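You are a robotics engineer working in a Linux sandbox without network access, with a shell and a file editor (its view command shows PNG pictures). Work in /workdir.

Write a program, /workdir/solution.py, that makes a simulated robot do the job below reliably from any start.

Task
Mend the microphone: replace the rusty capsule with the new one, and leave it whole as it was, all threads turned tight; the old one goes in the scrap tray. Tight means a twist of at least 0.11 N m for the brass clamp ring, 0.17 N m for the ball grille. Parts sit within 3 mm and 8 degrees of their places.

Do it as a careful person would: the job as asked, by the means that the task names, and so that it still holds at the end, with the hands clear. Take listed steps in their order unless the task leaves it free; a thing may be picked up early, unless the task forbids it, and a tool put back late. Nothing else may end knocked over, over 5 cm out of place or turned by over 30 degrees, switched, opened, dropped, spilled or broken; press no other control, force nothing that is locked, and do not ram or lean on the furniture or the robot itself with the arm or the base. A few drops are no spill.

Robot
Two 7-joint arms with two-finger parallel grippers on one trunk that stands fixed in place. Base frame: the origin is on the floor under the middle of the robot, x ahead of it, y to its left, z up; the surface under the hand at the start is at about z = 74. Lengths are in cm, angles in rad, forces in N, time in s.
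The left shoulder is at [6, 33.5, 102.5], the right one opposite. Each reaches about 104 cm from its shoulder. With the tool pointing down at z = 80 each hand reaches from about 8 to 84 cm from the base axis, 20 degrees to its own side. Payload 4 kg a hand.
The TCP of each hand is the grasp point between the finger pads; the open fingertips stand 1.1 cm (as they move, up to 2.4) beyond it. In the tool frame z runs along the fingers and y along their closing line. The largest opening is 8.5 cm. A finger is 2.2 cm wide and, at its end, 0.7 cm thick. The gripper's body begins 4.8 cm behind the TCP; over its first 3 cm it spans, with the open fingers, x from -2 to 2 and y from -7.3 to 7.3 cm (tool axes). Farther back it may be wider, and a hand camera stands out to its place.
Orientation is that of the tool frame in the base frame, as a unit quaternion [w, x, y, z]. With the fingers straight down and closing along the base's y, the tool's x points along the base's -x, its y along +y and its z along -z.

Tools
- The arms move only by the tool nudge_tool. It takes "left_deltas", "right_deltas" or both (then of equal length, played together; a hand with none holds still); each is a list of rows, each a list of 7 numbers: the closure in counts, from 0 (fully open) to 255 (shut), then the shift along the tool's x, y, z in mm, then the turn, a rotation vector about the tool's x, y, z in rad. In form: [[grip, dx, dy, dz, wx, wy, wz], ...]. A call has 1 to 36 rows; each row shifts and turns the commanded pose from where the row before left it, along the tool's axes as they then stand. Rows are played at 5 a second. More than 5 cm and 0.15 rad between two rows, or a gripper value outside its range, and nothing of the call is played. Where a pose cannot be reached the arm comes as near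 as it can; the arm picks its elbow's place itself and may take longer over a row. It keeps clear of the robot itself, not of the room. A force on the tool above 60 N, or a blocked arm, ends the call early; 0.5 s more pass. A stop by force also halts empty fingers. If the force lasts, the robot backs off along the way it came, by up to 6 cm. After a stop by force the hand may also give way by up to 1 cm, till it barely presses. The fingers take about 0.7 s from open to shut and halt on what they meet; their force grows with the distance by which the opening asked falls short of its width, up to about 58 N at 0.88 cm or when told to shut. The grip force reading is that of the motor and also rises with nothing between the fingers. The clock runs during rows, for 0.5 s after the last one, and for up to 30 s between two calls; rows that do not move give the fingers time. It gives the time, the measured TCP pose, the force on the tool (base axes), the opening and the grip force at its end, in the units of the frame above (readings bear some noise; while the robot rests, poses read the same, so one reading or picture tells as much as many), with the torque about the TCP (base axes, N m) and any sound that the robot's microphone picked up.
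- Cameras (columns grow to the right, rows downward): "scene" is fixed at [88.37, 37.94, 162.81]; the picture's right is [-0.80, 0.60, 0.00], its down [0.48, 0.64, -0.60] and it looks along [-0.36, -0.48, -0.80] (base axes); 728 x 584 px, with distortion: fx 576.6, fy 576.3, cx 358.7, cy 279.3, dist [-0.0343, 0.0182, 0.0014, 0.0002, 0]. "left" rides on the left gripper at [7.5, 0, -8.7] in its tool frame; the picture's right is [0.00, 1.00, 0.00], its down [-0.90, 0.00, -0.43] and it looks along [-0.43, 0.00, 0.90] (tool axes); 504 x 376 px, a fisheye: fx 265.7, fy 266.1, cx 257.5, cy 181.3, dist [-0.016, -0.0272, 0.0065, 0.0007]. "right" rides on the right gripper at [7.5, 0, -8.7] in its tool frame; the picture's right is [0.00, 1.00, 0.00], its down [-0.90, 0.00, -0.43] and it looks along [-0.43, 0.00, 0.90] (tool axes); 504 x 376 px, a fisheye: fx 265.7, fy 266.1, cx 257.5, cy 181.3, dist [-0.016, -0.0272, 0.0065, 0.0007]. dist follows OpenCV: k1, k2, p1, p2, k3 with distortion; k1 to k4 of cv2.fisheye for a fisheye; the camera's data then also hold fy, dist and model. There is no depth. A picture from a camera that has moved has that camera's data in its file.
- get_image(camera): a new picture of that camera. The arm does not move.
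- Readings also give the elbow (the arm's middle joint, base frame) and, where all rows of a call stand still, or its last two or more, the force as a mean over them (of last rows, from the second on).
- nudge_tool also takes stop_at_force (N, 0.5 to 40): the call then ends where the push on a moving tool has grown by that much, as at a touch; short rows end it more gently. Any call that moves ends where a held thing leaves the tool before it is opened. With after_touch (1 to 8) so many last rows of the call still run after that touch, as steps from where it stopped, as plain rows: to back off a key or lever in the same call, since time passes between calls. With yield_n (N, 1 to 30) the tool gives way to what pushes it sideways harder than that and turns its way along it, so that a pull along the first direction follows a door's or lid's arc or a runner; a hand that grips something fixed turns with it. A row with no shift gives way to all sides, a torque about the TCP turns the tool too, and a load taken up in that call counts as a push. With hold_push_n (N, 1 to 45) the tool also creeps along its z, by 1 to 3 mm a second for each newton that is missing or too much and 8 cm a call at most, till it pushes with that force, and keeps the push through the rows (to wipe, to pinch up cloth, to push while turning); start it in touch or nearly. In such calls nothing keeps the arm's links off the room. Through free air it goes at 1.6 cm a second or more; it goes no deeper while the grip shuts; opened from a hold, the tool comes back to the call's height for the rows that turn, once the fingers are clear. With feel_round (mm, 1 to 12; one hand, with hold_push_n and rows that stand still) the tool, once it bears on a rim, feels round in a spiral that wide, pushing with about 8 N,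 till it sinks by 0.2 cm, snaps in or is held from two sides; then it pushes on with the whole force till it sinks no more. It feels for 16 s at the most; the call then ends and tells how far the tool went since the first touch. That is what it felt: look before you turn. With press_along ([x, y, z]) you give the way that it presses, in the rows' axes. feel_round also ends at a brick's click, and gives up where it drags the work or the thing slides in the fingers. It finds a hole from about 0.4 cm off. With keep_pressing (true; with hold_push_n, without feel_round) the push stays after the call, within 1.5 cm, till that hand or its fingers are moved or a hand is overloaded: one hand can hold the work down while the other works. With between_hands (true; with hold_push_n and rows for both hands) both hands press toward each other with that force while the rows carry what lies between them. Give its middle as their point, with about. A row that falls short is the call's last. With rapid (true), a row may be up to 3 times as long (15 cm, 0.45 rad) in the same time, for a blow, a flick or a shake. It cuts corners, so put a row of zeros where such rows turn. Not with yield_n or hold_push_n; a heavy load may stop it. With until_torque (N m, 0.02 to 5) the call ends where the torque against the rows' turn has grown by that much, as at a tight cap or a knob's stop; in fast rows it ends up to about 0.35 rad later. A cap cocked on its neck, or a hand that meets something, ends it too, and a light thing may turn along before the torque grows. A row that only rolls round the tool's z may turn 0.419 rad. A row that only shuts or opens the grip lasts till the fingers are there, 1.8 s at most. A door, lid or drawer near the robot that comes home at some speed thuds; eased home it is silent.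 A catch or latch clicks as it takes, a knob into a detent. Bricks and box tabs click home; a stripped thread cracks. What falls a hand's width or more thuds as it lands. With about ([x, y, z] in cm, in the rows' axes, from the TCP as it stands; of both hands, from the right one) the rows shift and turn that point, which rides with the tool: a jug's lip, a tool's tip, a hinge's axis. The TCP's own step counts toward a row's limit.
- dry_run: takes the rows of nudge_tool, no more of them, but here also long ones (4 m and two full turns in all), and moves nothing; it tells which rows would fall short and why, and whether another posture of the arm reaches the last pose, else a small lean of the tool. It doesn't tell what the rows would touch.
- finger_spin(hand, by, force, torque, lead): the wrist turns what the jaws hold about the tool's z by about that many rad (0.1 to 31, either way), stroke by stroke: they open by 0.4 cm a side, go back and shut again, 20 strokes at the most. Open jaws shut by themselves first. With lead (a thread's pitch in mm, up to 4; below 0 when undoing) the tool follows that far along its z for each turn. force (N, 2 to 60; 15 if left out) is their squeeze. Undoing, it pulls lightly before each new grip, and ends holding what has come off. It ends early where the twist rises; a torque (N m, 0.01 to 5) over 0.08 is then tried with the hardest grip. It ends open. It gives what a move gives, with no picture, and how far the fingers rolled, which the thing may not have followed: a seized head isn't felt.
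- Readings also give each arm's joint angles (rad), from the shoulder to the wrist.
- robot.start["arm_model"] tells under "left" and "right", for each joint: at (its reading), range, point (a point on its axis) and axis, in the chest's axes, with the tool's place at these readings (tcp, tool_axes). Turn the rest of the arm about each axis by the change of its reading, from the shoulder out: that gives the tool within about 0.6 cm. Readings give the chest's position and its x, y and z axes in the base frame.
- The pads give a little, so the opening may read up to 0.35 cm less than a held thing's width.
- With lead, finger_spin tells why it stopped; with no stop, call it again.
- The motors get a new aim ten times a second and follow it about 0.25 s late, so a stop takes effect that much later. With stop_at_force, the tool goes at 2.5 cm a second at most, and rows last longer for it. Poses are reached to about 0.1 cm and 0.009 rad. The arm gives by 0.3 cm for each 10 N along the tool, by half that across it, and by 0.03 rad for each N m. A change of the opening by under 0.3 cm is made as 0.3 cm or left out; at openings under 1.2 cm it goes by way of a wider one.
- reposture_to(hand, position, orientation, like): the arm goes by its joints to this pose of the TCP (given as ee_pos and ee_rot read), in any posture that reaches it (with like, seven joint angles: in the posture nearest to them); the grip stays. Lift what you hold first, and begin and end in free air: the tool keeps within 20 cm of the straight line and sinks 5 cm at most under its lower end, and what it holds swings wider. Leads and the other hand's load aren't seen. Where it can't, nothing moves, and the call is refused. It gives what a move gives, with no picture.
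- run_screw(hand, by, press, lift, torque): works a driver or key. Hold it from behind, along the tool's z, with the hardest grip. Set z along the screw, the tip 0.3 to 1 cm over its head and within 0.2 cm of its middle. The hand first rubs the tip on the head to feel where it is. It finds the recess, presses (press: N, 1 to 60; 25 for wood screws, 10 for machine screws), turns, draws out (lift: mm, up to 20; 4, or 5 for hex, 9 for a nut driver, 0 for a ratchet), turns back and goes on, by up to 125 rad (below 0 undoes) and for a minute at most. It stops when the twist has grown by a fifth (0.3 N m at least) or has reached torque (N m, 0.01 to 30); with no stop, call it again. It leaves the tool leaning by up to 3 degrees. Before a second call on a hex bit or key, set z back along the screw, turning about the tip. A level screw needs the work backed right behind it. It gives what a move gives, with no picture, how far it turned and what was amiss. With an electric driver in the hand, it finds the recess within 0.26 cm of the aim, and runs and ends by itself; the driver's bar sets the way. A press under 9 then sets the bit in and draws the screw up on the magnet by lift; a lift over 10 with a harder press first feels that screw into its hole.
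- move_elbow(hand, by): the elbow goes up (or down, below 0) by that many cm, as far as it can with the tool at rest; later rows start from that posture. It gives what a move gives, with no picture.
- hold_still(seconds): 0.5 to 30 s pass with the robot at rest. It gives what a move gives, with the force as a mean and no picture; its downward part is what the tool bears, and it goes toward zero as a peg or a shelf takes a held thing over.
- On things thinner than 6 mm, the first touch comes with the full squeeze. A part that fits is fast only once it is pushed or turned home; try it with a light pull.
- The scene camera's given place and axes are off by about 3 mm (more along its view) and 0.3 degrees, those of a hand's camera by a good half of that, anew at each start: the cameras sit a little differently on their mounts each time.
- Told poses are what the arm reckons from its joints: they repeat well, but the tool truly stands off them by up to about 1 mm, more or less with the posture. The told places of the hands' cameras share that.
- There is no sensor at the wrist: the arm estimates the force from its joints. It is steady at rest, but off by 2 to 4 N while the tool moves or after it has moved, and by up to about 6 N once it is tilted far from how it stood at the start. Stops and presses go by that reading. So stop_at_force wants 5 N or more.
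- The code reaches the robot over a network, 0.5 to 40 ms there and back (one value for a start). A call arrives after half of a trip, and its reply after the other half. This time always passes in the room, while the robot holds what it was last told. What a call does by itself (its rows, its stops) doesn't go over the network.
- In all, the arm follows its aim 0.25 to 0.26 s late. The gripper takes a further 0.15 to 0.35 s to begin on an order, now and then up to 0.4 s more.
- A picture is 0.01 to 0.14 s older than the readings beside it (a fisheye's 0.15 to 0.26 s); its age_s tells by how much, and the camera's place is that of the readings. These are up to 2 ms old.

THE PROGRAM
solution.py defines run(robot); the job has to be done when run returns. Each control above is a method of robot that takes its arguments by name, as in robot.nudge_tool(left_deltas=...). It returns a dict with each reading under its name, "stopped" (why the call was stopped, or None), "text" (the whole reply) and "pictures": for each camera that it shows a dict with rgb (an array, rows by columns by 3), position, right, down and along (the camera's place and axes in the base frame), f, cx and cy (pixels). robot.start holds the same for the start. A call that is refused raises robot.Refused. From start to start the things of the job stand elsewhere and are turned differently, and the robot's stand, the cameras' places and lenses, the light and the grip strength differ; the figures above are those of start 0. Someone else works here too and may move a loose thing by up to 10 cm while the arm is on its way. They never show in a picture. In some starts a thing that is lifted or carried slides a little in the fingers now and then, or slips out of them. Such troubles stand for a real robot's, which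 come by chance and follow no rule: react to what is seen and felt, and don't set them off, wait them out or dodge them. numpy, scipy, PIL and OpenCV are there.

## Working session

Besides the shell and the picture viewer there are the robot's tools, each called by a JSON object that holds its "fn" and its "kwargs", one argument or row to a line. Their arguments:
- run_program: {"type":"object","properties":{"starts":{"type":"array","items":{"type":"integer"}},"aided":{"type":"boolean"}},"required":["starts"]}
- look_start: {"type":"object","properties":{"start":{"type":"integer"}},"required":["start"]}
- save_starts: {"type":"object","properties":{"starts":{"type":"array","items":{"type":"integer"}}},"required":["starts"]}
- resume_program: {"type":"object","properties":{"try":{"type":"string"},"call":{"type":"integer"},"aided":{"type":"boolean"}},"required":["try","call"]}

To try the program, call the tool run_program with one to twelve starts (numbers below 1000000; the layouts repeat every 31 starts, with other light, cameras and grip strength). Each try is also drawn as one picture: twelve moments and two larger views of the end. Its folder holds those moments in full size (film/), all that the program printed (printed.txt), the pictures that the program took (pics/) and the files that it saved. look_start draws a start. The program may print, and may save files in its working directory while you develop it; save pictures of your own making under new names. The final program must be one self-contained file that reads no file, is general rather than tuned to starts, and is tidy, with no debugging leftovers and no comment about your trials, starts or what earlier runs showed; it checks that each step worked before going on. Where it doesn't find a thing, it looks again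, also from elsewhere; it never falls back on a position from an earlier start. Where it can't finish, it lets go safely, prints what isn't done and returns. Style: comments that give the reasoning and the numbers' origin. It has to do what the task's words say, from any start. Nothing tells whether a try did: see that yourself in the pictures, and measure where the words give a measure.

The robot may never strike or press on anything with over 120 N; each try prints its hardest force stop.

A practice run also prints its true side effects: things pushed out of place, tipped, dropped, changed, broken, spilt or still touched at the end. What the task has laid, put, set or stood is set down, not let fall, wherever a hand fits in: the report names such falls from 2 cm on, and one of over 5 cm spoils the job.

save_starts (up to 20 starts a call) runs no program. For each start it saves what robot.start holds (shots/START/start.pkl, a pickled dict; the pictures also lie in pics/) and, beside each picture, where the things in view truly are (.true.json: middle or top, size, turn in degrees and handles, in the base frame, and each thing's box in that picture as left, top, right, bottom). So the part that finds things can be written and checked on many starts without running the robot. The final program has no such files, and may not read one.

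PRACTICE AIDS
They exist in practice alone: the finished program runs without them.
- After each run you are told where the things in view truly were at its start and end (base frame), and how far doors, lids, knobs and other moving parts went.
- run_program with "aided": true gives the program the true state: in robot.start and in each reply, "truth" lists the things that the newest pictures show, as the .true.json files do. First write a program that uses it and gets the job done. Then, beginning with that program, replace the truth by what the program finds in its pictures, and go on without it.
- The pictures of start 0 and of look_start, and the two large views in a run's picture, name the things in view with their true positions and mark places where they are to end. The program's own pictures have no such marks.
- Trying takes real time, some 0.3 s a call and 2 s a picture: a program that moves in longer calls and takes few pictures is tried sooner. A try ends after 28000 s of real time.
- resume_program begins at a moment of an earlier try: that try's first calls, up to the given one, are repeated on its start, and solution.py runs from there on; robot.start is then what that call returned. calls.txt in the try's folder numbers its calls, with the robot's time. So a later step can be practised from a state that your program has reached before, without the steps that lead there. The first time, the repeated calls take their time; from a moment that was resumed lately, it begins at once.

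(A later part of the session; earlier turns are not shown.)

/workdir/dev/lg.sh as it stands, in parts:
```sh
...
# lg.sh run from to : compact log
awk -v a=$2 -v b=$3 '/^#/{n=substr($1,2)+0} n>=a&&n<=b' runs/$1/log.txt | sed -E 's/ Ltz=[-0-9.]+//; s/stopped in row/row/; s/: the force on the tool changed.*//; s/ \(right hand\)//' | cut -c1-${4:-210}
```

{"fn": "run_program", "kwargs": {
  "starts": [285,286,287,288,289,290,291,292,293,294,295,296],
  "aided": true
}}

```text
start 285: the program ran to its end; ended at 1247 s after 669 calls; force stops 0; side effects: none; picture: runs/046_start285/film.png
truly, at the start (base frame, cm): new capsule middle [61.8, -24.3, 76.7], turned 61.0 degrees; ball grille middle [59.0, -9.0, 89.7], turned 90.0 degrees; scrap tray top [62.1, 11.8, 74.4], turned 76.0 degrees; microphone leaflet middle [36.5, -5.1, 87.3], turned 79.0 degrees; microphone handle middle [59.0, -9.0, 82.0], turned 90.0 degrees
truly, at the end (base frame, cm): ball grille middle [59.0, -9.0, 89.7], turned 36.0 degrees; rusty capsule middle [62.0, 11.8, 76.2], turned 90.0 degrees; scrap tray top [62.2, 11.9, 74.4], turned 76.0 degrees; microphone handle middle [59.0, -9.0, 82.0], turned 89.0 degrees; capsule block middle [61.6, -24.6, 74.9], turned 62.0 degrees; service stand middle [59.0, -9.0, 76.8], turned 90.0 degrees; microphone leaflet middle [36.5, -5.1, 87.3], turned 79.0 degrees; scrap tray middle [62.2, 11.9, 75.2], turned 76.0 degrees
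LET GO new capsule at [ 1. -8. 24.]
Trouble: the new capsule was let go.
Trouble: the new capsule had fallen over.
MOUNTED new capsule True
LET GO clamp ring at [ -1. -31.  23.]
Trouble: the clamp ring was let go.
Trouble: the clamp ring had fallen over.
The clamp ring is tight: 0.35 N m after 12.8 rad.
MOUNTED clamp ring True
Trouble: the pop filter has left the fingers.
LET GO pop filter at [  8. -25.  17.]
Trouble: the pop filter was let go.
Trouble: the right arm stopped in row 2 (right hand): the held thing left the tool; the commanded pose is now the measured one.
Trouble: the pop filter doesn't go down.
Trouble: the pop filter doesn't go down.
Trouble: the pop filter doesn't go down.
Trouble: the pop filter doesn't go down.
Trouble: the pop filter isn't where it was.
Trouble: the pop filter had fallen over.
MOUNTED pop filter True
LET GO ball grille at [ -6. -22.  24.]
Trouble: the ball grille was let go.
The ball grille is tight: 0.34 N m after 15.6 rad.
MOUNTED ball grille True
real 5259 s, cpu 28 s

start 286: the program ran to its end; ended at 1429 s after 776 calls; force stops 0; side effects: none; picture: runs/046_start286/film.png
truly, at the start (base frame, cm): new capsule middle [59.9, -22.9, 76.7], turned 110.0 degrees; ball grille middle [59.0, -9.0, 89.7], turned 90.0 degrees; scrap tray top [59.7, 14.5, 74.4], turned 102.0 degrees; microphone leaflet middle [39.0, -11.8, 87.3], turned 90.0 degrees; microphone handle middle [59.0, -9.0, 82.0], turned 90.0 degrees; scrap tray middle [59.7, 14.5, 75.2], turned 102.0 degrees; capsule block middle [59.9, -22.9, 74.9], turned 110.0 degrees; service stand middle [59.0, -9.0, 76.8], turned 90.0 degrees
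truly, at the end (base frame, cm): black pop filter middle [59.0, -9.0, 90.4], turned -21.0 degrees; brass clamp ring middle [59.1, -9.0, 88.3], turned 178.0 degrees; ball grille middle [66.9, -38.6, 76.7], turned 175.0 degrees; rusty capsule middle [59.4, 14.5, 76.2], turned 91.0 degrees; scrap tray top [59.7, 14.5, 74.4], turned 102.0 degrees; microphone handle middle [59.1, -9.0, 82.0], turned 89.0 degrees; capsule block middle [59.9, -23.0, 74.9], turned 109.0 degrees; service stand middle [59.1, -9.0, 76.8], turned 90.0 degrees; microphone leaflet middle [37.0, -11.7, 87.3], turned 92.0 degrees; scrap tray middle [59.7, 14.5, 75.2], turned 102.0 degrees
LET GO new capsule at [  1. -14.  24.]
Trouble: the new capsule was let go.
Trouble: the fingers met something at the new capsule.
Trouble: the fingers met something at the new capsule.
Trouble: the new capsule had fallen over.
Trouble: the new capsule had fallen over.
MOUNTED new capsule True
LET GO clamp ring at [  2. -31.  16.]
Trouble: the clamp ring was let go.
The clamp ring is tight: 0.26 N m after 12.6 rad.
MOUNTED clamp ring True
LET GO pop filter at [ -5. -23.  24.]
Trouble: the pop filter was let go.
Trouble: the pop filter had fallen over.
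Trouble: the pop filter had fallen over.
MOUNTED pop filter True
Trouble: the ball grille has left the fingers.
LET GO ball grille at [ 1. -2. 24.]
Trouble: the ball grille was let go.
Trouble: the fingers met something at the ball grille.
Trouble: the ball grille wasn't gripped.
Trouble: the ball grille wasn't gripped.
Trouble: the ball grille wasn't gripped.
Trouble: the ball grille wasn't gripped.
Trouble: the ball grille wasn't gripped.
Trouble: the ball grille had fallen over.
Trouble: the ball grille isn't where it was.
MOUNTED ball grille False
real 5506 s, cpu 65 s

start 287: the program ran to its end; ended at 1695 s after 950 calls; force stops 0; side effects: mr grille on the floor; picture: runs/046_start287/film.png
truly, at the start (base frame, cm): new capsule middle [61.0, -17.2, 76.7], turned 70.0 degrees; ball grille middle [59.0, -4.0, 89.7], turned 90.0 degrees; scrap tray top [63.2, 17.1, 74.4], turned 57.0 degrees; microphone handle middle [59.0, -4.0, 82.0], turned 90.0 degrees; capsule block middle [61.0, -17.2, 74.9], turned 70.0 degrees; microphone leaflet middle [36.6, -1.5, 87.3], turned 103.0 degrees; service stand middle [59.0, -4.0, 76.8], turned 90.0 degrees; scrap tray middle [63.2, 17.1, 75.2], turned 57.0 degrees
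truly, at the end (base frame, cm): black pop filter middle [59.1, -4.0, 90.3], turned 162.0 degrees; brass clamp ring middle [59.3, -16.2, 76.5], turned 166.0 degrees; rusty capsule middle [63.1, 17.2, 76.2], turned 90.0 degrees; scrap tray top [63.2, 17.2, 74.4], turned 57.0 degrees; microphone handle middle [59.1, -4.0, 82.0], turned 83.0 degrees; capsule block middle [61.0, -17.2, 74.9], turned 71.0 degrees; service stand middle [59.1, -4.0, 76.8], turned 90.0 degrees; microphone leaflet middle [36.3, -1.5, 87.3], turned 103.0 degrees; scrap tray middle [63.2, 17.2, 75.2], turned 57.0 degrees
LET GO new capsule at [  2. -13.  21.]
Trouble: the new capsule was let go.
Trouble: the new capsule had fallen over.
MOUNTED new capsule True
LET GO clamp ring at [ -0. -10.  23.]
Trouble: the clamp ring was let go.
Trouble: the clamp ring wasn't found.
Trouble: the clamp ring wasn't found.
Trouble: the clamp ring wasn't found.
Trouble: the clamp ring wasn't found.
Trouble: the clamp ring wasn't found.
Trouble: the clamp ring wasn't found.
Trouble: the clamp ring wasn't found.
Trouble: the clamp ring wasn't found.
Trouble: the clamp ring wasn't found.
MOUNTED clamp ring False
LET GO pop filter at [  8. -22.  24.]
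Trouble: the pop filter was let go.
Trouble: the pop filter had fallen over.
MOUNTED pop filter True
LET GO ball grille at [ -6. -21.  24.]
Trouble: the ball grille was let go.
Trouble: the ball grille wasn't found.
Trouble: the ball grille wasn't found.
Trouble: the ball grille wasn't found.
Trouble: the ball grille wasn't found.
Trouble: the ball grille wasn't found.
Trouble: the ball grille wasn't found.
Trouble: the ball grille wasn't found.
Trouble: the ball grille wasn't found.
Trouble: the ball grille wasn't found.
MOUNTED ball grille False
real 5578 s, cpu 171 s

start 288: the program ran to its end; ended at 1764 s after 923 calls; force stops 0; side effects: none; picture: runs/046_start288/film.png
truly, at the start (base frame, cm): new capsule middle [70.9, -30.7, 76.7], turned 81.0 degrees; ball grille middle [69.0, -14.0, 89.7], turned 90.0 degrees; scrap tray top [71.6, 3.0, 74.4], turned 111.0 degrees; microphone leaflet middle [49.6, -9.0, 87.3], turned 92.0 degrees; microphone handle middle [69.0, -14.0, 82.0], turned 90.0 degrees
truly, at the end (base frame, cm): black pop filter middle [73.2, -41.5, 75.4], turned -152.0 degrees; new capsule middle [71.0, -25.0, 75.1], turned 151.0 degrees; ball grille middle [69.1, -14.0, 89.7], turned 152.0 degrees; rusty capsule middle [71.6, 3.1, 76.2], turned 91.0 degrees; scrap tray top [71.7, 3.0, 74.4], turned 111.0 degrees; microphone handle middle [69.1, -14.0, 82.0], turned 88.0 degrees; capsule block middle [72.5, -30.6, 74.9], turned 81.0 degrees; service stand middle [69.1, -14.0, 76.8], turned 90.0 degrees; microphone leaflet middle [49.6, -9.0, 87.3], turned 92.0 degrees; scrap tray middle [71.7, 3.0, 75.2], turned 111.0 degrees
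LET GO new capsule at [ 1. -7. 24.]
Trouble: the new capsule was let go.
Trouble: the fingers met something at the new capsule.
Trouble: the fingers met something at the new capsule.
Trouble: the fingers met something at the new capsule.
Trouble: the fingers met something at the new capsule.
Trouble: the fingers met something at the new capsule.
Trouble: the fingers met something at the new capsule.
Trouble: the fingers met something at the new capsule.
Trouble: the fingers met something at the new capsule.
Trouble: the fingers met something at the new capsule.
MOUNTED new capsule False
LET GO clamp ring at [ -3. -34.  20.]
Trouble: the clamp ring was let go.
Trouble: the clamp ring had fallen over.
The clamp ring is tight: 0.27 N m after 12.8 rad.
MOUNTED clamp ring True
LET GO pop filter at [  4. -27.  24.]
Trouble: the pop filter was let go.
Trouble: the pop filter had fallen over.
Trouble: the pop filter doesn't go down.
Trouble: the pop filter doesn't go down.
Trouble: the pop filter doesn't go down.
Trouble: the pop filter doesn't go down.
Trouble: the pop filter doesn't go down.
Trouble: the pop filter doesn't go down.
Trouble: the right arm stopped in row 1 (right hand): the held thing left the tool; the commanded pose is now the measured one.
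Trouble: the pop filter doesn't go down.
MOUNTED pop filter False
Trouble: the right arm stopped in row 1 (right hand): the held thing left the tool; the commanded pose is now the measured one.
LET GO ball grille at [ -6. -24.  17.]
Trouble: the ball grille was let go.
Trouble: the ball grille had fallen over.
The ball grille is tight: 0.34 N m after 15.8 rad.
MOUNTED ball grille True
real 6465 s, cpu 52 s

start 289: the program ran to its end; ended at 822 s after 434 calls; force stops 0; side effects: none; picture: runs/046_start289/film.png
truly, at the start (base frame, cm): new capsule middle [62.0, -19.1, 76.7], turned 89.0 degrees; ball grille middle [59.0, -4.0, 89.7], turned 90.0 degrees; scrap tray top [60.0, 17.5, 74.4], turned 57.0 degrees; microphone leaflet middle [36.6, -4.8, 87.3], turned 80.0 degrees; microphone handle middle [59.0, -4.0, 82.0], turned 90.0 degrees; capsule block middle [62.0, -19.1, 74.9], turned 89.0 degrees; scrap tray middle [60.0, 17.5, 75.2], turned 57.0 degrees; service stand middle [59.0, -4.0, 76.8], turned 90.0 degrees
truly, at the end (base frame, cm): ball grille middle [59.0, -4.0, 89.7], turned -161.0 degrees; rusty capsule middle [59.7, 17.5, 76.2], turned 92.0 degrees; scrap tray top [60.0, 17.5, 74.4], turned 57.0 degrees; microphone handle middle [59.0, -4.0, 82.0], turned 92.0 degrees; capsule block middle [62.0, -19.1, 74.9], turned 89.0 degrees; service stand middle [59.0, -4.0, 76.8], turned 90.0 degrees; microphone leaflet middle [36.6, -4.8, 87.3], turned 80.0 degrees; scrap tray middle [60.0, 17.5, 75.2], turned 57.0 degrees
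LET GO new capsule at [  3. -15.  24.]
Trouble: the new capsule was let go.
Trouble: the new capsule had fallen over.
MOUNTED new capsule True
LET GO clamp ring at [ -1. -23.  23.]
Trouble: the clamp ring was let go.
The clamp ring is tight: 0.21 N m after 12.6 rad.
MOUNTED clamp ring True
LET GO pop filter at [  5. -18.  24.]
Trouble: the pop filter was let go.
Trouble: the pop filter had fallen over.
MOUNTED pop filter True
LET GO ball grille at [ -6. -22.  17.]
Trouble: the ball grille was let go.
Trouble: the ball grille had fallen over.
The ball grille is tight: 0.31 N m after 15.8 rad.
MOUNTED ball grille True
real 3889 s, cpu 21 s

start 290: the program ran to its end; ended at 1447 s after 832 calls; force stops 0; side effects: none; picture: runs/046_start290/film.png
truly, at the start (base frame, cm): new capsule middle [57.7, -22.8, 76.7], turned 90.0 degrees; ball grille middle [59.0, -4.0, 89.7], turned 90.0 degrees; scrap tray top [58.4, 20.9, 74.4], turned 57.0 degrees; microphone leaflet middle [36.6, -1.9, 87.3], turned 82.0 degrees; microphone handle middle [59.0, -4.0, 82.0], turned 90.0 degrees; scrap tray middle [58.4, 20.9, 75.2], turned 57.0 degrees; service stand middle [59.0, -4.0, 76.8], turned 90.0 degrees; capsule block middle [57.7, -22.8, 74.9], turned 90.0 degrees
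truly, at the end (base frame, cm): black pop filter middle [66.6, -28.8, 75.4], turned -56.0 degrees; new capsule middle [58.9, -23.1, 76.9], turned -142.0 degrees; ball grille middle [59.0, -4.0, 89.7], turned 44.0 degrees; rusty capsule middle [58.3, 21.0, 76.2], turned 90.0 degrees; scrap tray top [58.5, 20.9, 74.4], turned 57.0 degrees; microphone handle middle [59.0, -4.0, 82.0], turned 90.0 degrees; capsule block middle [57.6, -22.8, 74.9], turned 90.0 degrees; service stand middle [59.0, -4.0, 76.8], turned 90.0 degrees; microphone leaflet middle [36.6, -1.9, 87.3], turned 82.0 degrees
Trouble: the clamp ring has left the fingers.
LET GO new capsule at [-0. -0. 24.]
Trouble: the new capsule was let go.
Trouble: the new capsule isn't where it was.
Trouble: the new capsule isn't where it was.
Trouble: the new capsule isn't where it was.
Trouble: the new capsule isn't where it was.
Trouble: the new capsule isn't where it was.
Trouble: the new capsule isn't where it was.
Trouble: the new capsule isn't where it was.
Trouble: the new capsule isn't where it was.
Trouble: the new capsule isn't where it was.
MOUNTED new capsule False
LET GO clamp ring at [-1. -7. 23.]
Trouble: the clamp ring was let go.
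Trouble: the right arm stopped in row 4 (right hand): the held thing left the tool; the commanded pose is now the measured one.
Trouble: the left hand had to make way for the clamp ring.
The clamp ring is tight: 0.37 N m after 12.8 rad.
MOUNTED clamp ring True
LET GO pop filter at [  7. -24.  24.]
Trouble: the pop filter was let go.
Trouble: the right arm stopped in row 1 (right hand): the held thing left the tool; the commanded pose is now the measured one.
Trouble: the pop filter had fallen over.
Trouble: the pop filter doesn't go down.
Trouble: the pop filter doesn't go down.
Trouble: the pop filter doesn't go down.
Trouble: the pop filter doesn't go down.
Trouble: the pop filter doesn't go down.
Trouble: the pop filter doesn't go down.
Trouble: the pop filter doesn't go down.
MOUNTED pop filter False
LET GO ball grille at [  6. -10.  24.]
Trouble: the ball grille was let go.
Trouble: the ball grille wasn't gripped.
Trouble: the ball grille is askew in the fingers.
Trouble: the ball grille had fallen over.
The ball grille is tight: 0.33 N m after 15.8 rad.
MOUNTED ball grille True
real 5934 s, cpu 52 s

start 291: the program ran to its end; ended at 1488 s after 865 calls; force stops 0; side effects: none; picture: runs/046_start291/film.png
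truly, at the start (base frame, cm): new capsule middle [63.9, -13.8, 76.7], turned 101.0 degrees; ball grille middle [59.0, 6.0, 89.7], turned 90.0 degrees; scrap tray top [64.0, 29.0, 74.4], turned 79.0 degrees; microphone leaflet middle [35.0, 16.9, 87.3], turned 83.0 degrees; microphone handle middle [59.0, 6.0, 82.0], turned 90.0 degrees; scrap tray middle [64.0, 29.0, 75.2], turned 79.0 degrees; service stand middle [59.0, 6.0, 76.8], turned 90.0 degrees
truly, at the end (base frame, cm): black pop filter middle [54.8, -18.8, 75.4], turned -148.0 degrees; new capsule middle [59.0, 6.0, 89.3], turned -167.0 degrees; brass clamp ring middle [59.0, 6.0, 88.3], turned -153.0 degrees; ball grille middle [39.6, -10.7, 76.6], turned 96.0 degrees; rusty capsule middle [61.3, 28.0, 75.5], turned 136.0 degrees; scrap tray top [64.0, 29.0, 74.4], turned 79.0 degrees; microphone handle middle [59.0, 6.0, 82.0], turned 90.0 degrees; service stand middle [59.0, 6.0, 76.8], turned 90.0 degrees; capsule block middle [63.9, -13.8, 74.9], turned 101.0 degrees; microphone leaflet middle [35.0, 16.9, 87.3], turned 83.0 degrees; scrap tray middle [64.0, 29.0, 75.2], turned 79.0 degrees
LET GO new capsule at [ 2. -7. 24.]
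Trouble: the new capsule was let go.
Trouble: the new capsule had fallen over.
MOUNTED new capsule True
LET GO clamp ring at [  4. -31.  23.]
Trouble: the clamp ring was let go.
The clamp ring is tight: 0.36 N m after 12.6 rad.
MOUNTED clamp ring True
Trouble: the right arm stopped in row 1 (right hand): the held thing left the tool; the commanded pose is now the measured one.
Trouble: the pop filter isn't where it was.
LET GO pop filter at [-0.  0. 24.]
Trouble: the pop filter was let go.
Trouble: the left hand had to make way for the pop filter.
Trouble: the pop filter doesn't go down.
Trouble: the right arm stopped in row 1 (right hand): the held thing left the tool; the commanded pose is now the measured one.
Trouble: the right arm stopped in row 1 (right hand): the held thing left the tool; the commanded pose is now the measured one.
Trouble: the pop filter doesn't go down.
Trouble: the right arm stopped in row 1 (right hand): the held thing left the tool; the commanded pose is now the measured one.
Trouble: the pop filter doesn't go down.
MOUNTED pop filter False
LET GO ball grille at [ -5. -14.  20.]
Trouble: the ball grille was let go.
Trouble: the ball grille wasn't found.
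Trouble: the ball grille wasn't found.
Trouble: the ball grille wasn't found.
Trouble: the ball grille wasn't found.
Trouble: the ball grille wasn't found.
Trouble: the ball grille wasn't found.
Trouble: the ball grille wasn't found.
Trouble: the ball grille wasn't found.
Trouble: the ball grille wasn't found.
MOUNTED ball grille False
real 5638 s, cpu 113 s

start 292: the program ran to its end; ended at 1379 s after 744 calls; force stops 0; side effects: mr grille on the floor; picture: runs/046_start292/film.png
truly, at the start (base frame, cm): new capsule middle [61.2, -33.0, 76.7], turned 122.0 degrees; ball grille middle [64.0, -14.0, 89.7], turned 90.0 degrees; scrap tray top [64.4, 3.5, 74.4], turned 71.0 degrees; microphone leaflet middle [44.2, -4.4, 87.3], turned 83.0 degrees; microphone handle middle [64.0, -14.0, 82.0], turned 90.0 degrees; scrap tray middle [64.4, 3.5, 75.2], turned 71.0 degrees; service stand middle [64.0, -14.0, 76.8], turned 90.0 degrees
truly, at the end (base frame, cm): black pop filter middle [64.0, -14.0, 90.4], turned 69.0 degrees; brass clamp ring middle [64.1, -14.0, 88.3], turned 79.0 degrees; rusty capsule middle [64.3, 3.5, 76.2], turned 78.0 degrees; scrap tray top [64.5, 3.6, 74.4], turned 72.0 degrees; microphone handle middle [64.1, -14.0, 82.0], turned 90.0 degrees; service stand middle [64.0, -14.0, 76.8], turned 90.0 degrees; capsule block middle [61.4, -33.4, 74.9], turned 119.0 degrees; microphone leaflet middle [44.2, -4.4, 87.3], turned 83.0 degrees; scrap tray middle [64.5, 3.6, 75.2], turned 72.0 degrees
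Trouble: the ball grille has left the fingers.
Trouble: the right arm stopped in row 20 (right hand): the held thing left the tool; the commanded pose is now the measured one.
LET GO new capsule at [-1. -8. 24.]
Trouble: the new capsule was let go.
Trouble: the new capsule had fallen over.
MOUNTED new capsule True
Trouble: the fingers met something at the clamp ring.
Trouble: the clamp ring had fallen over.
Trouble: the clamp ring had fallen over.
LET GO clamp ring at [ -1. -23.  23.]
Trouble: the clamp ring was let go.
The clamp ring is tight: 0.23 N m after 12.6 rad.
MOUNTED clamp ring True
LET GO pop filter at [  6. -25.  17.]
Trouble: the pop filter was let go.
MOUNTED pop filter True
LET GO ball grille at [ 4. -9. 24.]
Trouble: the ball grille was let go.
Trouble: the ball grille wasn't found.
Trouble: the ball grille wasn't found.
Trouble: the ball grille wasn't found.
Trouble: the ball grille wasn't found.
Trouble: the ball grille wasn't found.
Trouble: the ball grille wasn't found.
Trouble: the ball grille wasn't found.
Trouble: the ball grille wasn't found.
Trouble: the ball grille wasn't found.
MOUNTED ball grille False
real 5105 s, cpu 150 s

start 293: the program ran to its end; ended at 921 s after 482 calls; force stops 0; side effects: none; picture: runs/046_start293/film.png
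truly, at the start (base frame, cm): new capsule middle [57.8, -13.1, 76.7], turned 118.0 degrees; ball grille middle [59.0, 6.0, 89.7], turned 90.0 degrees; scrap tray top [62.5, 30.0, 74.4], turned 86.0 degrees; microphone leaflet middle [38.5, 11.8, 87.3], turned 81.0 degrees; capsule block middle [57.8, -13.1, 74.9], turned 118.0 degrees; microphone handle middle [59.0, 6.0, 82.0], turned 90.0 degrees; service stand middle [59.0, 6.0, 76.8], turned 90.0 degrees
truly, at the end (base frame, cm): ball grille middle [59.0, 6.0, 89.7], turned -10.0 degrees; rusty capsule middle [61.4, 26.9, 75.5], turned -69.0 degrees; scrap tray top [62.5, 30.1, 74.4], turned 86.0 degrees; microphone handle middle [59.0, 6.0, 82.0], turned 91.0 degrees; service stand middle [59.0, 6.0, 76.8], turned 90.0 degrees; capsule block middle [57.9, -13.0, 74.9], turned 118.0 degrees; microphone leaflet middle [38.5, 11.8, 87.3], turned 81.0 degrees; scrap tray middle [62.5, 30.1, 75.2], turned 86.0 degrees
LET GO new capsule at [ -1. -19.  24.]
Trouble: the new capsule was let go.
Trouble: the new capsule had fallen over.
MOUNTED new capsule True
LET GO clamp ring at [ -6. -29.  20.]
Trouble: the clamp ring was let go.
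The clamp ring is tight: 0.50 N m after 12.8 rad.
MOUNTED clamp ring True
LET GO pop filter at [  7. -25.  24.]
Trouble: the pop filter was let go.
Trouble: the pop filter had fallen over.
Trouble: the right arm stopped in row 1 (right hand): the held thing left the tool; the commanded pose is now the measured one.
MOUNTED pop filter True
LET GO ball grille at [ 4. -8. 24.]
Trouble: the ball grille was let go.
Trouble: the ball grille had fallen over.
Trouble: the ball grille had fallen over.
The ball grille is tight: 0.41 N m after 15.6 rad.
MOUNTED ball grille True
real 4335 s, cpu 28 s

start 294: the program ran to its end; ended at 870 s after 452 calls; force stops 0; side effects: none; picture: runs/046_start294/film.png
truly, at the start (base frame, cm): new capsule middle [63.3, -26.0, 76.7], turned 67.0 degrees; ball grille middle [59.0, -14.0, 89.7], turned 90.0 degrees; scrap tray top [62.3, 6.5, 74.4], turned 89.0 degrees; microphone leaflet middle [37.5, -7.7, 87.3], turned 95.0 degrees; microphone handle middle [59.0, -14.0, 82.0], turned 90.0 degrees; scrap tray middle [62.3, 6.5, 75.2], turned 89.0 degrees
truly, at the end (base frame, cm): ball grille middle [59.1, -14.0, 89.7], turned -41.0 degrees; rusty capsule middle [62.0, 6.6, 76.2], turned 90.0 degrees; scrap tray top [62.3, 6.6, 74.4], turned 89.0 degrees; microphone handle middle [59.1, -14.0, 82.0], turned 89.0 degrees; capsule block middle [63.3, -26.1, 74.9], turned 67.0 degrees; service stand middle [59.1, -14.0, 76.8], turned 90.0 degrees; microphone leaflet middle [37.5, -7.7, 87.3], turned 95.0 degrees; scrap tray middle [62.3, 6.6, 75.2], turned 89.0 degrees
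LET GO new capsule at [ 0.  0. 24.]
Trouble: the new capsule was let go.
Trouble: the new capsule had fallen over.
MOUNTED new capsule True
LET GO clamp ring at [ -4. -21.  23.]
Trouble: the clamp ring was let go.
The clamp ring is tight: 0.18 N m after 12.6 rad.
MOUNTED clamp ring True
LET GO pop filter at [-0. -0. 24.]
Trouble: the pop filter was let go.
MOUNTED pop filter True
LET GO ball grille at [-2. -5. 24.]
Trouble: the ball grille was let go.
Trouble: the ball grille had fallen over.
Trouble: the ball grille had fallen over.
The ball grille is tight: 0.43 N m after 15.8 rad.
MOUNTED ball grille True
real 4112 s, cpu 24 s

start 295: the program ran to its end; ended at 1075 s after 577 calls; force stops 0; side effects: none; picture: runs/046_start295/film.png
truly, at the start (base frame, cm): new capsule middle [60.0, -24.6, 76.7], turned 111.0 degrees; ball grille middle [59.0, -4.0, 89.7], turned 90.0 degrees; scrap tray top [52.7, 11.8, 74.4], turned 75.0 degrees; capsule block middle [60.0, -24.6, 74.9], turned 111.0 degrees; microphone handle middle [59.0, -4.0, 82.0], turned 90.0 degrees; microphone leaflet middle [32.6, -5.9, 87.3], turned 90.0 degrees; scrap tray middle [52.7, 11.8, 75.2], turned 75.0 degrees; service stand middle [59.0, -4.0, 76.8], turned 90.0 degrees
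truly, at the end (base frame, cm): ball grille middle [59.1, -4.0, 89.7], turned -152.0 degrees; rusty capsule middle [52.5, 11.8, 76.2], turned 90.0 degrees; scrap tray top [52.7, 11.8, 74.4], turned 75.0 degrees; microphone handle middle [59.1, -4.0, 82.0], turned 90.0 degrees; service stand middle [59.1, -4.0, 76.8], turned 90.0 degrees; capsule block middle [60.0, -24.6, 74.9], turned 111.0 degrees; microphone leaflet middle [32.6, -5.9, 87.3], turned 90.0 degrees; scrap tray middle [52.7, 11.8, 75.2], turned 75.0 degrees
Trouble: the rusty capsule has left the fingers.
LET GO new capsule at [  1. -21.  24.]
Trouble: the new capsule was let go.
Trouble: the new capsule had fallen over.
MOUNTED new capsule True
LET GO clamp ring at [  8. -29.  16.]
Trouble: the clamp ring was let go.
Trouble: the right arm stopped in row 7 (right hand): the held thing left the tool; the commanded pose is now the measured one.
Trouble: the clamp ring had fallen over.
The clamp ring is tight: 0.30 N m after 12.6 rad.
MOUNTED clamp ring True
LET GO pop filter at [-1. -4. 24.]
Trouble: the pop filter was let go.
Trouble: the pop filter had fallen over.
MOUNTED pop filter True
LET GO ball grille at [ 4. -8. 24.]
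Trouble: the ball grille was let go.
Trouble: the ball grille had fallen over.
Trouble: the ball grille wasn't gripped.
Trouble: the ball grille had fallen over.
The ball grille is tight: 0.34 N m after 15.6 rad.
MOUNTED ball grille True
real 4647 s, cpu 32 s

start 296: the program ran to its end; ended at 1558 s after 903 calls; force stops 0; side effects: none; picture: runs/046_start296/film.png
truly, at the start (base frame, cm): new capsule middle [63.8, -15.8, 76.7], turned 97.0 degrees; ball grille middle [59.0, -4.0, 89.7], turned 90.0 degrees; scrap tray top [60.8, 12.9, 74.4], turned 129.0 degrees; microphone leaflet middle [36.9, 1.4, 87.3], turned 98.0 degrees; microphone handle middle [59.0, -4.0, 82.0], turned 90.0 degrees; capsule block middle [63.8, -15.8, 74.9], turned 97.0 degrees; service stand middle [59.0, -4.0, 76.8], turned 90.0 degrees; scrap tray middle [60.8, 12.9, 75.2], turned 129.0 degrees
truly, at the end (base frame, cm): black pop filter middle [62.7, -26.0, 75.4], turned -64.0 degrees; new capsule middle [60.3, -7.2, 77.4], turned 123.0 degrees; ball grille middle [59.0, -4.0, 89.7], turned 53.0 degrees; rusty capsule middle [60.7, 12.9, 76.2], turned 76.0 degrees; scrap tray top [60.9, 13.0, 74.4], turned 129.0 degrees; microphone handle middle [59.0, -4.0, 82.0], turned 86.0 degrees; capsule block middle [63.8, -15.8, 74.9], turned 97.0 degrees; service stand middle [59.0, -4.0, 76.8], turned 90.0 degrees; microphone leaflet middle [36.9, 1.4, 87.3], turned 98.0 degrees; scrap tray middle [60.9, 13.0, 75.2], turned 129.0 degrees
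LET GO new capsule at [ 1. -3. 24.]
Trouble: the new capsule was let go.
Trouble: the new capsule wasn't found.
Trouble: the new capsule wasn't found.
Trouble: the new capsule wasn't found.
Trouble: the new capsule wasn't found.
Trouble: the new capsule wasn't found.
Trouble: the new capsule wasn't found.
Trouble: the new capsule wasn't found.
Trouble: the new capsule wasn't found.
Trouble: the new capsule wasn't found.
MOUNTED new capsule False
LET GO clamp ring at [ -5. -23.  23.]
Trouble: the clamp ring was let go.
Trouble: the clamp ring had fallen over.
The clamp ring is tight: 0.26 N m after 12.5 rad.
MOUNTED clamp ring True
Trouble: the pop filter isn't where it was.
Trouble: the right arm stopped in row 1 (right hand): the held thing left the tool; the commanded pose is now the measured one.
Trouble: the pop filter has left the fingers.
LET GO pop filter at [  4. -22.  17.]
Trouble: the pop filter was let go.
Trouble: the pop filter doesn't go down.
Trouble: the right arm stopped in row 1 (right hand): the held thing left the tool; the commanded pose is now the measured one.
Trouble: the pop filter has left the fingers.
Trouble: the pop filter doesn't go down.
Trouble: the pop filter doesn't go down.
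Trouble: the pop filter doesn't go down.
MOUNTED pop filter False
LET GO ball grille at [-2. -5. 24.]
Trouble: the ball grille was let go.
Trouble: the ball grille had fallen over.
The ball grille is tight: 0.35 N m after 15.8 rad.
MOUNTED ball grille True
real 5878 s, cpu 65 s
```

```bash
cd /workdir; for s in 285 291; do echo == $s; awk '/pop filter was let go/{f=1} /MOUNTED|ball grille was let/{if(f)exit} f' runs/046_start$s/log.txt | grep -E "lower_on|grip:filter|PRINT|POSTURE" | sed -E 's/mount:filter\///; s/ Lz=.*Ltz=[-0-9.]+//; s/stopped in row/row/; s/: the force on the tool changed[^T]*//; s/ \(right hand\)//; s/ j7=[-0-9.]+//; s/ tz=[-0-9.]+//' | cut -c1-200 | head -64; done
```

```text
== 285
PRINT Trouble: the pop filter was let go.
     POSTURE pop filter at [ 72.2 -33.5] [ 72.12 -33.63  74.  ] q=1.00 
#355 t=672.9 (5) fetch:filter/pick_standing:filter/lift:filter/grip:filter R p=[71.98,-33.52,77.21] f=[1.4,0.5,0.3] w=2.81 ff=1.9 TRUTH F[72.0,-33.5,75.4]y113t180
#356 t=674.4 (5) fetch:filter/pick_standing:filter/lift:filter/grip:filter R p=[71.98,-33.52,77.16] f=[0.8,0.6,-0.9] w=2.81 ff=2.2 TRUTH F[72.0,-33.5,75.4]y114t180
PRINT Trouble: the right arm row 2: the held thing left the tool; the commanded pose is now the measured one.
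     POSTURE pop filter at [ 72.  -33.5] [ 71.92 -33.4   74.  ] q=1.00 
#379 t=710.9 (7) fetch:filter/pick_standing:filter/lift:filter/grip:filter R p=[71.75,-33.53,77.1] f=[0.7,-0.3,0.6] w=2.77 ff=1.9 TRUTH F[71.7,-33.6,75.4]y120t180
#380 t=712.4 (9) fetch:filter/pick_standing:filter/lift:filter/grip:filter R p=[71.75,-33.53,77.1] f=[1.2,-0.3,0.9] w=2.77 ff=2.1
#382 t=716.6 (20) lower_on:filter/travel R p=[58.88,-8.95,97.58] f=[1.1,0.1,-1.1] w=2.77 ff=2.1 TRUTH F[58.9,-9.0,95.8]y120t180
#383 t=717.6 (5) lower_on:filter R p=[58.95,-8.98,95.26] f=[0.3,-0.1,0.2] w=2.77 ff=1.5 TRUTH F[59.0,-9.0,93.5]y120t180
#384 t=719.6 (14) lower_on:filter/sinks R p=[58.99,-8.86,93.87] f=[0.8,-0.2,-0.1] w=2.81 ff=3.9 STOP row 7: the held thing left the tool; the commanded pose is now the measured one TRUTH F[59.0,-8.9,9
#385 t=720.7 (8) lower_on:filter/sinks R p=[59.04,-8.81,93.9] f=[0.9,-0.9,1.4] w=2.77 ff=3.0 STOP row 3
#386 t=737.6 (117) lower_on:filter R p=[58.73,-8.77,91.3] f=[0.6,-1.0,10.3] w=2.81 ff=2.6 {the right tool went since the first touch: [-0.27, 0.05, -2.64]} TRUTH F[58.7,-8.8,92.5]y118t180
#387 t=738.8 (8) lower_on:filter/sinks R p=[58.7,-8.77,91.38] f=[-0.6,-1.3,2.2] w=2.77 ff=1.1 STOP row 2TRUTH F[58.7,-8.8,92.5]y118t178
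PRINT Trouble: the pop filter doesn't go down.
     POSTURE pop filter at [ 66.3 -33.7] [ 66.35 -33.84  74.  ] q=1.00 
#412 t=781.7 (11) fetch:filter/pick_standing:filter/lift:filter/grip:filter R p=[66.21,-33.72,77.11] f=[0.4,-0.2,-1.6] w=2.77 ff=2.8 STOP row 1: the held thing left the tool; the commanded pose is now
#413 t=783.2 (8) fetch:filter/pick_standing:filter/lift:filter/grip:filter R p=[66.21,-33.72,77.12] f=[0.4,-0.2,-1.8] w=2.77 ff=1.8
#415 t=787.3 (19) lower_on:filter/travel R p=[58.94,-9.05,97.55] f=[0.1,-1.4,-1.1] w=2.77 ff=2.6 TRUTH F[59.0,-9.1,95.8]y30t180
#416 t=788.2 (5) lower_on:filter R p=[58.87,-8.97,95.32] f=[1.6,-1.1,-0.9] w=2.77 ff=2.1 TRUTH F[58.9,-9.0,93.6]y30t180
#417 t=790.2 (10) lower_on:filter/sinks R p=[58.94,-8.95,94.03] f=[0.9,2.0,-0.1] w=2.77 ff=1.9 STOP row 7TRUTH F[58.9,-9.0,92.5]y30t180
#418 t=791.6 (9) lower_on:filter/sinks R p=[59.06,-8.97,93.89] f=[0.6,-1.2,1.9] w=2.81 ff=3.5 STOP row 5TRUTH F[59.1,-9.0,92.4]y30t180
#419 t=803.2 (64) lower_on:filter R p=[59.2,-8.84,92.77] f=[0.8,-0.8,-0.4] w=2.77 ff=1.4 STOP row 2: the held thing left the tool; the commanded pose is now the measured one {the right tool went since
#420 t=804.9 (7) lower_on:filter/sinks R p=[59.23,-8.82,91.68] f=[0.5,-0.3,1.5] w=2.77 ff=2.1 TRUTH F[59.2,-8.8,92.5]y31t180 R[59.0,-9.0,88.3]y167t0
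PRINT Trouble: the pop filter doesn't go down.
     POSTURE pop filter at [ 66.5 -33.7] [ 66.52 -33.94  74.  ] q=1.00 
#445 t=847.5 (5) fetch:filter/pick_standing:filter/lift:filter/grip:filter R p=[66.34,-33.68,77.15] f=[0.7,-0.9,-0.2] w=2.59 ff=3.9 TRUTH F[66.3,-33.7,75.4]y-60t180
#446 t=849.0 (6) fetch:filter/pick_standing:filter/lift:filter/grip:filter R p=[66.34,-33.68,77.15] f=[0.8,-0.9,-0.1] w=2.59 ff=3.2
#448 t=853.2 (13) lower_on:filter/travel R p=[58.94,-8.91,97.65] f=[0.5,-0.9,-0.2] w=2.59 ff=2.7 TRUTH F[59.0,-9.0,95.9]y-60t180
#449 t=854.2 (3) lower_on:filter R p=[58.95,-9.02,95.27] f=[-0.3,-0.1,-1.4] w=2.59 ff=2.7 TRUTH F[59.0,-9.1,93.5]y-60t180
#450 t=856.2 (8) lower_on:filter/sinks R p=[58.99,-9.01,93.93] f=[0.7,0.0,0.8] w=2.59 ff=3.5 STOP row 7: the held thing left the tool; the commanded pose is now the measured one TRUTH F[59.0,-9.0,92.5
#451 t=857.6 (6) lower_on:filter/sinks R p=[59.07,-8.88,93.8] f=[0.6,0.3,0.5] w=2.59 ff=3.7 STOP row 4TRUTH F[59.1,-8.9,92.5]y-60t177
#452 t=862.4 (16) lower_on:filter R p=[59.08,-8.9,91.39] f=[0.0,0.2,1.7] w=2.63 ff=3.1 STOP row 2: it sank and bears again, or is held from two sides; the commanded pose is now the measured one {the r
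#453 t=863.5 (4) lower_on:filter/sinks R p=[59.05,-8.9,91.4] f=[-0.2,-0.2,1.8] w=2.63 ff=2.9 STOP row 2
PRINT Trouble: the pop filter doesn't go down.
     POSTURE pop filter at [ 66.5 -33.7] [ 66.53 -33.83  74.  ] q=1.00 
#478 t=907.5 (9) fetch:filter/pick_standing:filter/lift:filter/grip:filter R p=[66.42,-33.81,77.11] f=[-0.9,-1.4,-1.6] w=2.77 ff=2.9 STOP row 1: the held thing left the tool; the commanded pose is now
#479 t=909.0 (6) fetch:filter/pick_standing:filter/lift:filter/grip:filter R p=[66.42,-33.81,77.12] f=[-0.9,-1.5,-1.5] w=2.77 ff=2.6
#481 t=913.2 (17) lower_on:filter/travel R p=[58.94,-9.07,97.51] f=[0.9,-0.8,-0.7] w=2.77 ff=2.3 TRUTH F[58.9,-9.1,95.8]y-150t180
#482 t=914.1 (4) lower_on:filter R p=[58.89,-8.97,95.25] f=[0.3,0.9,-0.7] w=2.77 ff=2.3 TRUTH F[58.9,-9.0,93.5]y-150t180
#483 t=916.2 (10) lower_on:filter/sinks R p=[58.92,-8.88,93.95] f=[0.5,-0.8,0.2] w=2.77 ff=2.7 STOP row 8TRUTH F[58.9,-8.9,92.5]y-150t180
#484 t=917.9 (13) lower_on:filter/sinks R p=[58.95,-8.99,93.83] f=[-0.5,0.7,2.1] w=2.81 ff=3.2 STOP row 6TRUTH F[58.9,-9.0,92.5]y-150t177
#485 t=921.1 (25) lower_on:filter R p=[59.06,-9.17,93.02] f=[0.0,0.2,-0.8] w=2.77 ff=1.8 STOP row 2: the held thing left the tool; the commanded pose is now the measured one {the right tool went since
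#486 t=922.8 (8) lower_on:filter/sinks R p=[59.08,-9.12,91.73] f=[-0.7,0.6,2.7] w=2.77 ff=2.3 TRUTH F[59.1,-9.1,92.5]y-149t180
PRINT Trouble: the pop filter doesn't go down.
     POSTURE pop filter at [ 66.5 -33.6] [ 66.59 -33.84  74.  ] q=1.00 
PRINT Trouble: the pop filter isn't where it was.
     POSTURE pop filter at [ 64.1 -41.1] [ 64.2  -41.04  76.7 ] q=1.00 tilt 180 az 0
#528 t=989.0 (3) fetch:filter/pick_standing:filter/lift:filter/grip:filter R p=[63.99,-40.98,77.16] f=[1.2,0.2,-1.2] w=2.77 ff=1.9 TRUTH F[64.0,-41.0,75.4]y120t180
#529 t=990.6 (5) fetch:filter/pick_standing:filter/lift:filter/grip:filter R p=[63.99,-40.98,77.16] f=[1.4,0.2,-1.2] w=2.74 ff=1.9
#537 t=1011.8 (4) fetch:filter/turn_over:filter/grip:filter L p=[46.02,-6.4,115.0] f=[-1.1,1.2,1.4] w=2.89 ff=5.4
#538 t=1013.4 (4) fetch:filter/turn_over:filter/grip:filter R p=[46.03,-7.95,116.74] f=[1.4,-1.4,-0.9] w=2.81 ff=3.4
#543 t=1022.1 (3) fetch:filter/turn_over:filter/grip:filter R p=[46.07,-7.92,116.73] f=[-0.5,0.4,0.6] w=2.81 ff=4.7
#544 t=1023.6 (5) fetch:filter/turn_over:filter/grip:filter R p=[46.07,-7.92,116.73] f=[-0.6,0.4,0.8] w=2.81 ff=4.4
PRINT Trouble: the pop filter had fallen over.
     POSTURE pop filter at [ 70.8 -18.8] [ 70.53 -19.    74.  ] q=1.00 
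#583 t=1098.3 (3) fetch:filter/pick_standing:filter/lift:filter/grip:filter R p=[70.65,-18.82,77.04] f=[-0.2,0.2,-0.4] w=2.85 ff=1.1 TRUTH F[70.7,-18.8,75.4]y150t0
#584 t=1099.8 (4) fetch:filter/pick_standing:filter/lift:filter/grip:filter R p=[70.62,-18.84,76.9] f=[0.4,0.6,-0.6] w=2.77 ff=0.1
#585 t=1101.0 (3) fetch:filter/pick_standing:filter/lift:filter/grip:filter R p=[70.7,-18.77,76.96] f=[0.3,-0.8,-0.3] w=2.52 ff=3.7 TRUTH F[70.7,-18.7,75.4]y151t0
#586 t=1102.5 (5) fetch:filter/pick_standing:filter/lift:filter/grip:filter R p=[70.71,-18.77,76.97] f=[0.3,0.2,-1.6] w=2.59 ff=2.8
#588 t=1105.9 (9) lower_on:filter/travel R p=[58.82,-9.02,97.55] f=[1.3,-0.5,-1.6] w=2.59 ff=3.0 TRUTH F[58.8,-9.0,96.0]y150t0
#589 t=1106.8 (3) lower_on:filter R p=[58.89,-8.89,95.24] f=[0.4,-0.3,-0.2] w=2.59 ff=3.2 TRUTH F[58.9,-8.8,93.7]y150t0
#590 t=1109.5 (8) lower_on:filter/sinks R p=[58.89,-8.88,93.2] f=[-0.1,-0.1,-0.2] w=2.55 ff=2.6 STOP row 10TRUTH F[58.9,-8.8,92.6]y150t1
#591 t=1111.7 (7) lower_on:filter/sinks R p=[58.96,-8.91,91.8] f=[0.7,0.2,-0.6] w=2.96 ff=20.9 STOP row 6: the held thing left the tool; the commanded pose is now the measured one TRUTH F[59.0,-8.9,92
== 291
PRINT Trouble: the pop filter was let go.
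     POSTURE pop filter at [44.7 -4.3] [44.79 -4.42 74.  ] q=0.92 
#341 t=614.2 (3) fetch:filter/pick_standing:filter/lift:filter/grip:filter R p=[44.64,-4.45,77.06] f=[-0.2,0.5,1.4] w=2.81 ff=2.3
#342 t=615.7 (4) fetch:filter/pick_standing:filter/lift:filter/grip:filter R p=[44.64,-4.45,77.06] f=[-0.1,0.5,1.0] w=2.81 ff=2.3
PRINT Trouble: the left hand had to make way for the pop filter.
     POSTURE pop filter at [ 55.2 -18.8] [ 55.07 -18.8   74.  ] q=1.00 
#383 t=683.1 (12) fetch:filter/pick_standing:filter/lift:filter/grip:filter R p=[54.97,-18.86,77.21] f=[-0.1,-1.1,1.9] w=2.75 ff=2.3 TRUTH F[54.9,-18.8,75.4]y-150t180
#384 t=684.6 (10) fetch:filter/pick_standing:filter/lift:filter/grip:filter R p=[54.95,-18.84,77.2] f=[0.4,-0.6,2.3] w=2.75 ff=2.7
#386 t=689.4 (24) lower_on:filter/travel R p=[58.76,5.87,97.68] f=[-0.3,1.0,-0.1] w=2.75 ff=1.7 TRUTH F[58.8,5.9,95.9]y-150t180 N[59.0,6.1,89.3]y-167t0 R[59.0,6.1,88.3]y-153t0
#387 t=691.1 (11) lower_on:filter R p=[58.75,6.02,95.4] f=[-0.1,1.0,-0.3] w=2.75 ff=2.5 TRUTH F[58.7,6.0,93.6]y-150t180
#388 t=693.1 (13) lower_on:filter/sinks R p=[58.74,5.95,93.97] f=[-0.6,0.8,1.5] w=2.75 ff=3.0 STOP row 7: the held thing left the tool; the commanded pose is now the measured one TRUTH F[58.7,6.0,92.4
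#389 t=694.2 (8) lower_on:filter/sinks R p=[58.76,5.98,93.98] f=[0.5,0.2,1.9] w=2.75 ff=2.2 STOP row 3TRUTH F[58.7,6.0,92.5]y-150t180 N[59.0,6.1,89.3]y-167t0 R[59.0,6.1,88.3]y-153t0
#390 t=704.6 (77) lower_on:filter R p=[58.44,6.01,93.25] f=[1.6,-0.6,1.5] w=2.81 ff=2.7 STOP row 2: it sank and bears again, or is held from two sides; the commanded pose is now the measured one {the 
#391 t=706.5 (13) lower_on:filter/sinks R p=[58.48,5.97,91.88] f=[-0.2,1.5,2.0] w=2.81 ff=2.7 STOP row 6: the held thing left the tool; the commanded pose is now the measured one TRUTH F[58.5,6.0,92.5
PRINT Trouble: the pop filter doesn't go down.
     POSTURE pop filter at [ 54.9 -18.8] [ 54.71 -18.82  74.  ] q=1.00 
#416 t=747.8 (8) fetch:filter/pick_standing:filter/lift:filter/grip:filter R p=[54.76,-18.88,77.1] f=[-0.5,-0.6,-0.6] w=2.61 ff=16.9 TRUTH F[54.7,-18.9,75.4]y-90t180
#417 t=749.3 (7) fetch:filter/pick_standing:filter/lift:filter/grip:filter R p=[54.77,-18.88,77.03] f=[-1.0,-0.6,-0.2] w=2.75 ff=2.0 TRUTH F[54.8,-18.9,75.4]y-90t180
PRINT Trouble: the right arm row 1: the held thing left the tool; the commanded pose is now the measured one.
     POSTURE pop filter at [ 54.9 -18.7] [ 54.91 -18.72  74.  ] q=1.00 
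#443 t=791.9 (6) fetch:filter/pick_standing:filter/lift:filter/grip:filter R p=[54.76,-18.79,77.14] f=[-0.2,-0.1,0.5] w=2.41 ff=27.6
#444 t=793.4 (6) fetch:filter/pick_standing:filter/lift:filter/grip:filter R p=[54.75,-18.79,77.14] f=[-0.2,0.0,0.4] w=2.81 ff=2.2
PRINT Trouble: the right arm row 1: the held thing left the tool; the commanded pose is now the measured one.
     POSTURE pop filter at [ 54.8 -18.7] [ 54.77 -18.63  74.  ] q=1.00 
#470 t=835.8 (4) fetch:filter/pick_standing:filter/lift:filter/grip:filter R p=[54.67,-18.73,77.13] f=[-1.6,0.3,1.4] w=2.75 ff=1.9
#471 t=837.4 (5) fetch:filter/pick_standing:filter/lift:filter/grip:filter R p=[54.67,-18.74,77.13] f=[-1.5,0.3,1.3] w=2.75 ff=2.3
#473 t=841.4 (16) lower_on:filter/travel R p=[58.78,6.04,97.52] f=[-0.3,0.3,0.4] w=2.75 ff=2.1 TRUTH F[58.8,5.9,95.7]y30t180
#474 t=842.3 (4) lower_on:filter R p=[58.76,5.99,95.35] f=[-1.4,0.4,-0.2] w=2.75 ff=2.6 TRUTH F[58.8,5.9,93.5]y30t180
#475 t=844.5 (8) lower_on:filter/sinks R p=[58.87,6.04,93.97] f=[-0.7,0.0,3.9] w=2.81 ff=3.0 STOP row 7: the held thing left the tool; the commanded pose is now the measured one TRUTH F[58.9,5.9,92.4]
#476 t=846.0 (7) lower_on:filter/sinks R p=[58.91,6.03,93.96] f=[-1.9,0.3,2.4] w=2.81 ff=2.9 STOP row 5TRUTH F[59.0,5.9,92.5]y30t180
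#477 t=857.3 (42) lower_on:filter R p=[58.63,6.58,93.21] f=[-0.8,1.0,-0.5] w=2.81 ff=2.0 STOP row 2: it sank and bears again, or is held from two sides; the commanded pose is now the measured one {the
#478 t=858.7 (4) lower_on:filter/sinks R p=[58.66,6.6,93.0] f=[-1.2,0.6,-0.4] w=2.81 ff=1.7 STOP row 4TRUTH F[58.7,6.5,92.8]y29t179
PRINT Trouble: the pop filter doesn't go down.
     POSTURE pop filter at [ 54.9 -18.7] [ 54.86 -18.72  74.  ] q=1.00 
#503 t=900.6 (10) fetch:filter/pick_standing:filter/lift:filter/grip:filter R p=[54.69,-18.79,77.03] f=[0.1,0.1,0.7] w=2.84 ff=2.8 STOP row 1: the held thing left the tool; the commanded pose is now t
#504 t=902.1 (8) fetch:filter/pick_standing:filter/lift:filter/grip:filter R p=[54.7,-18.79,77.04] f=[0.2,0.2,0.7] w=2.81 ff=1.9
PRINT Trouble: the right arm row 1: the held thing left the tool; the commanded pose is now the measured one.
     POSTURE pop filter at [ 55.1 -18.8] [ 54.95 -18.84  74.  ] q=1.00 
#530 t=944.6 (4) fetch:filter/pick_standing:filter/lift:filter/grip:filter R p=[54.87,-18.8,77.13] f=[-0.3,0.0,-0.4] w=2.81 ff=1.7 TRUTH F[54.8,-18.8,75.4]y150t180
#531 t=946.1 (6) fetch:filter/pick_standing:filter/lift:filter/grip:filter R p=[54.87,-18.8,77.13] f=[-0.2,0.1,-0.2] w=2.81 ff=1.9
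#533 t=950.3 (13) lower_on:filter/travel R p=[58.78,5.95,97.58] f=[-0.1,0.1,0.4] w=2.81 ff=1.7 TRUTH F[58.8,5.9,95.8]y150t179
#534 t=951.2 (4) lower_on:filter R p=[58.78,5.95,95.31] f=[-0.9,-0.4,1.2] w=2.81 ff=2.5 TRUTH F[58.8,5.9,93.5]y150t180
#535 t=953.3 (9) lower_on:filter/sinks R p=[58.84,5.89,93.97] f=[-1.2,0.0,2.0] w=2.81 ff=2.9 STOP row 8TRUTH F[58.8,5.9,92.5]y150t179
#536 t=954.5 (5) lower_on:filter/sinks R p=[58.79,5.94,93.95] f=[-0.5,-0.6,2.9] w=2.81 ff=3.0 STOP row 4
#537 t=967.9 (71) lower_on:filter R p=[58.75,6.51,92.39] f=[-0.1,-1.3,1.6] w=2.81 ff=2.3 STOP row 2: the held thing left the tool; the commanded pose is now the measured one {the right tool went since
#538 t=969.2 (6) lower_on:filter/sinks R p=[58.77,6.52,91.7] f=[-0.5,-1.2,3.9] w=2.81 ff=2.4
PRINT Trouble: the pop filter doesn't go down.
#558 t=998.2 (6) mount:grille/screw_on:grille/lower_on:grille R p=[54.21,-8.33,94.25] f=[-0.6,0.4,-0.2] w=5.71 ff=0.1 {heard: thud} TRUTH G[39.6,-10.7,76.6]y96t79
```

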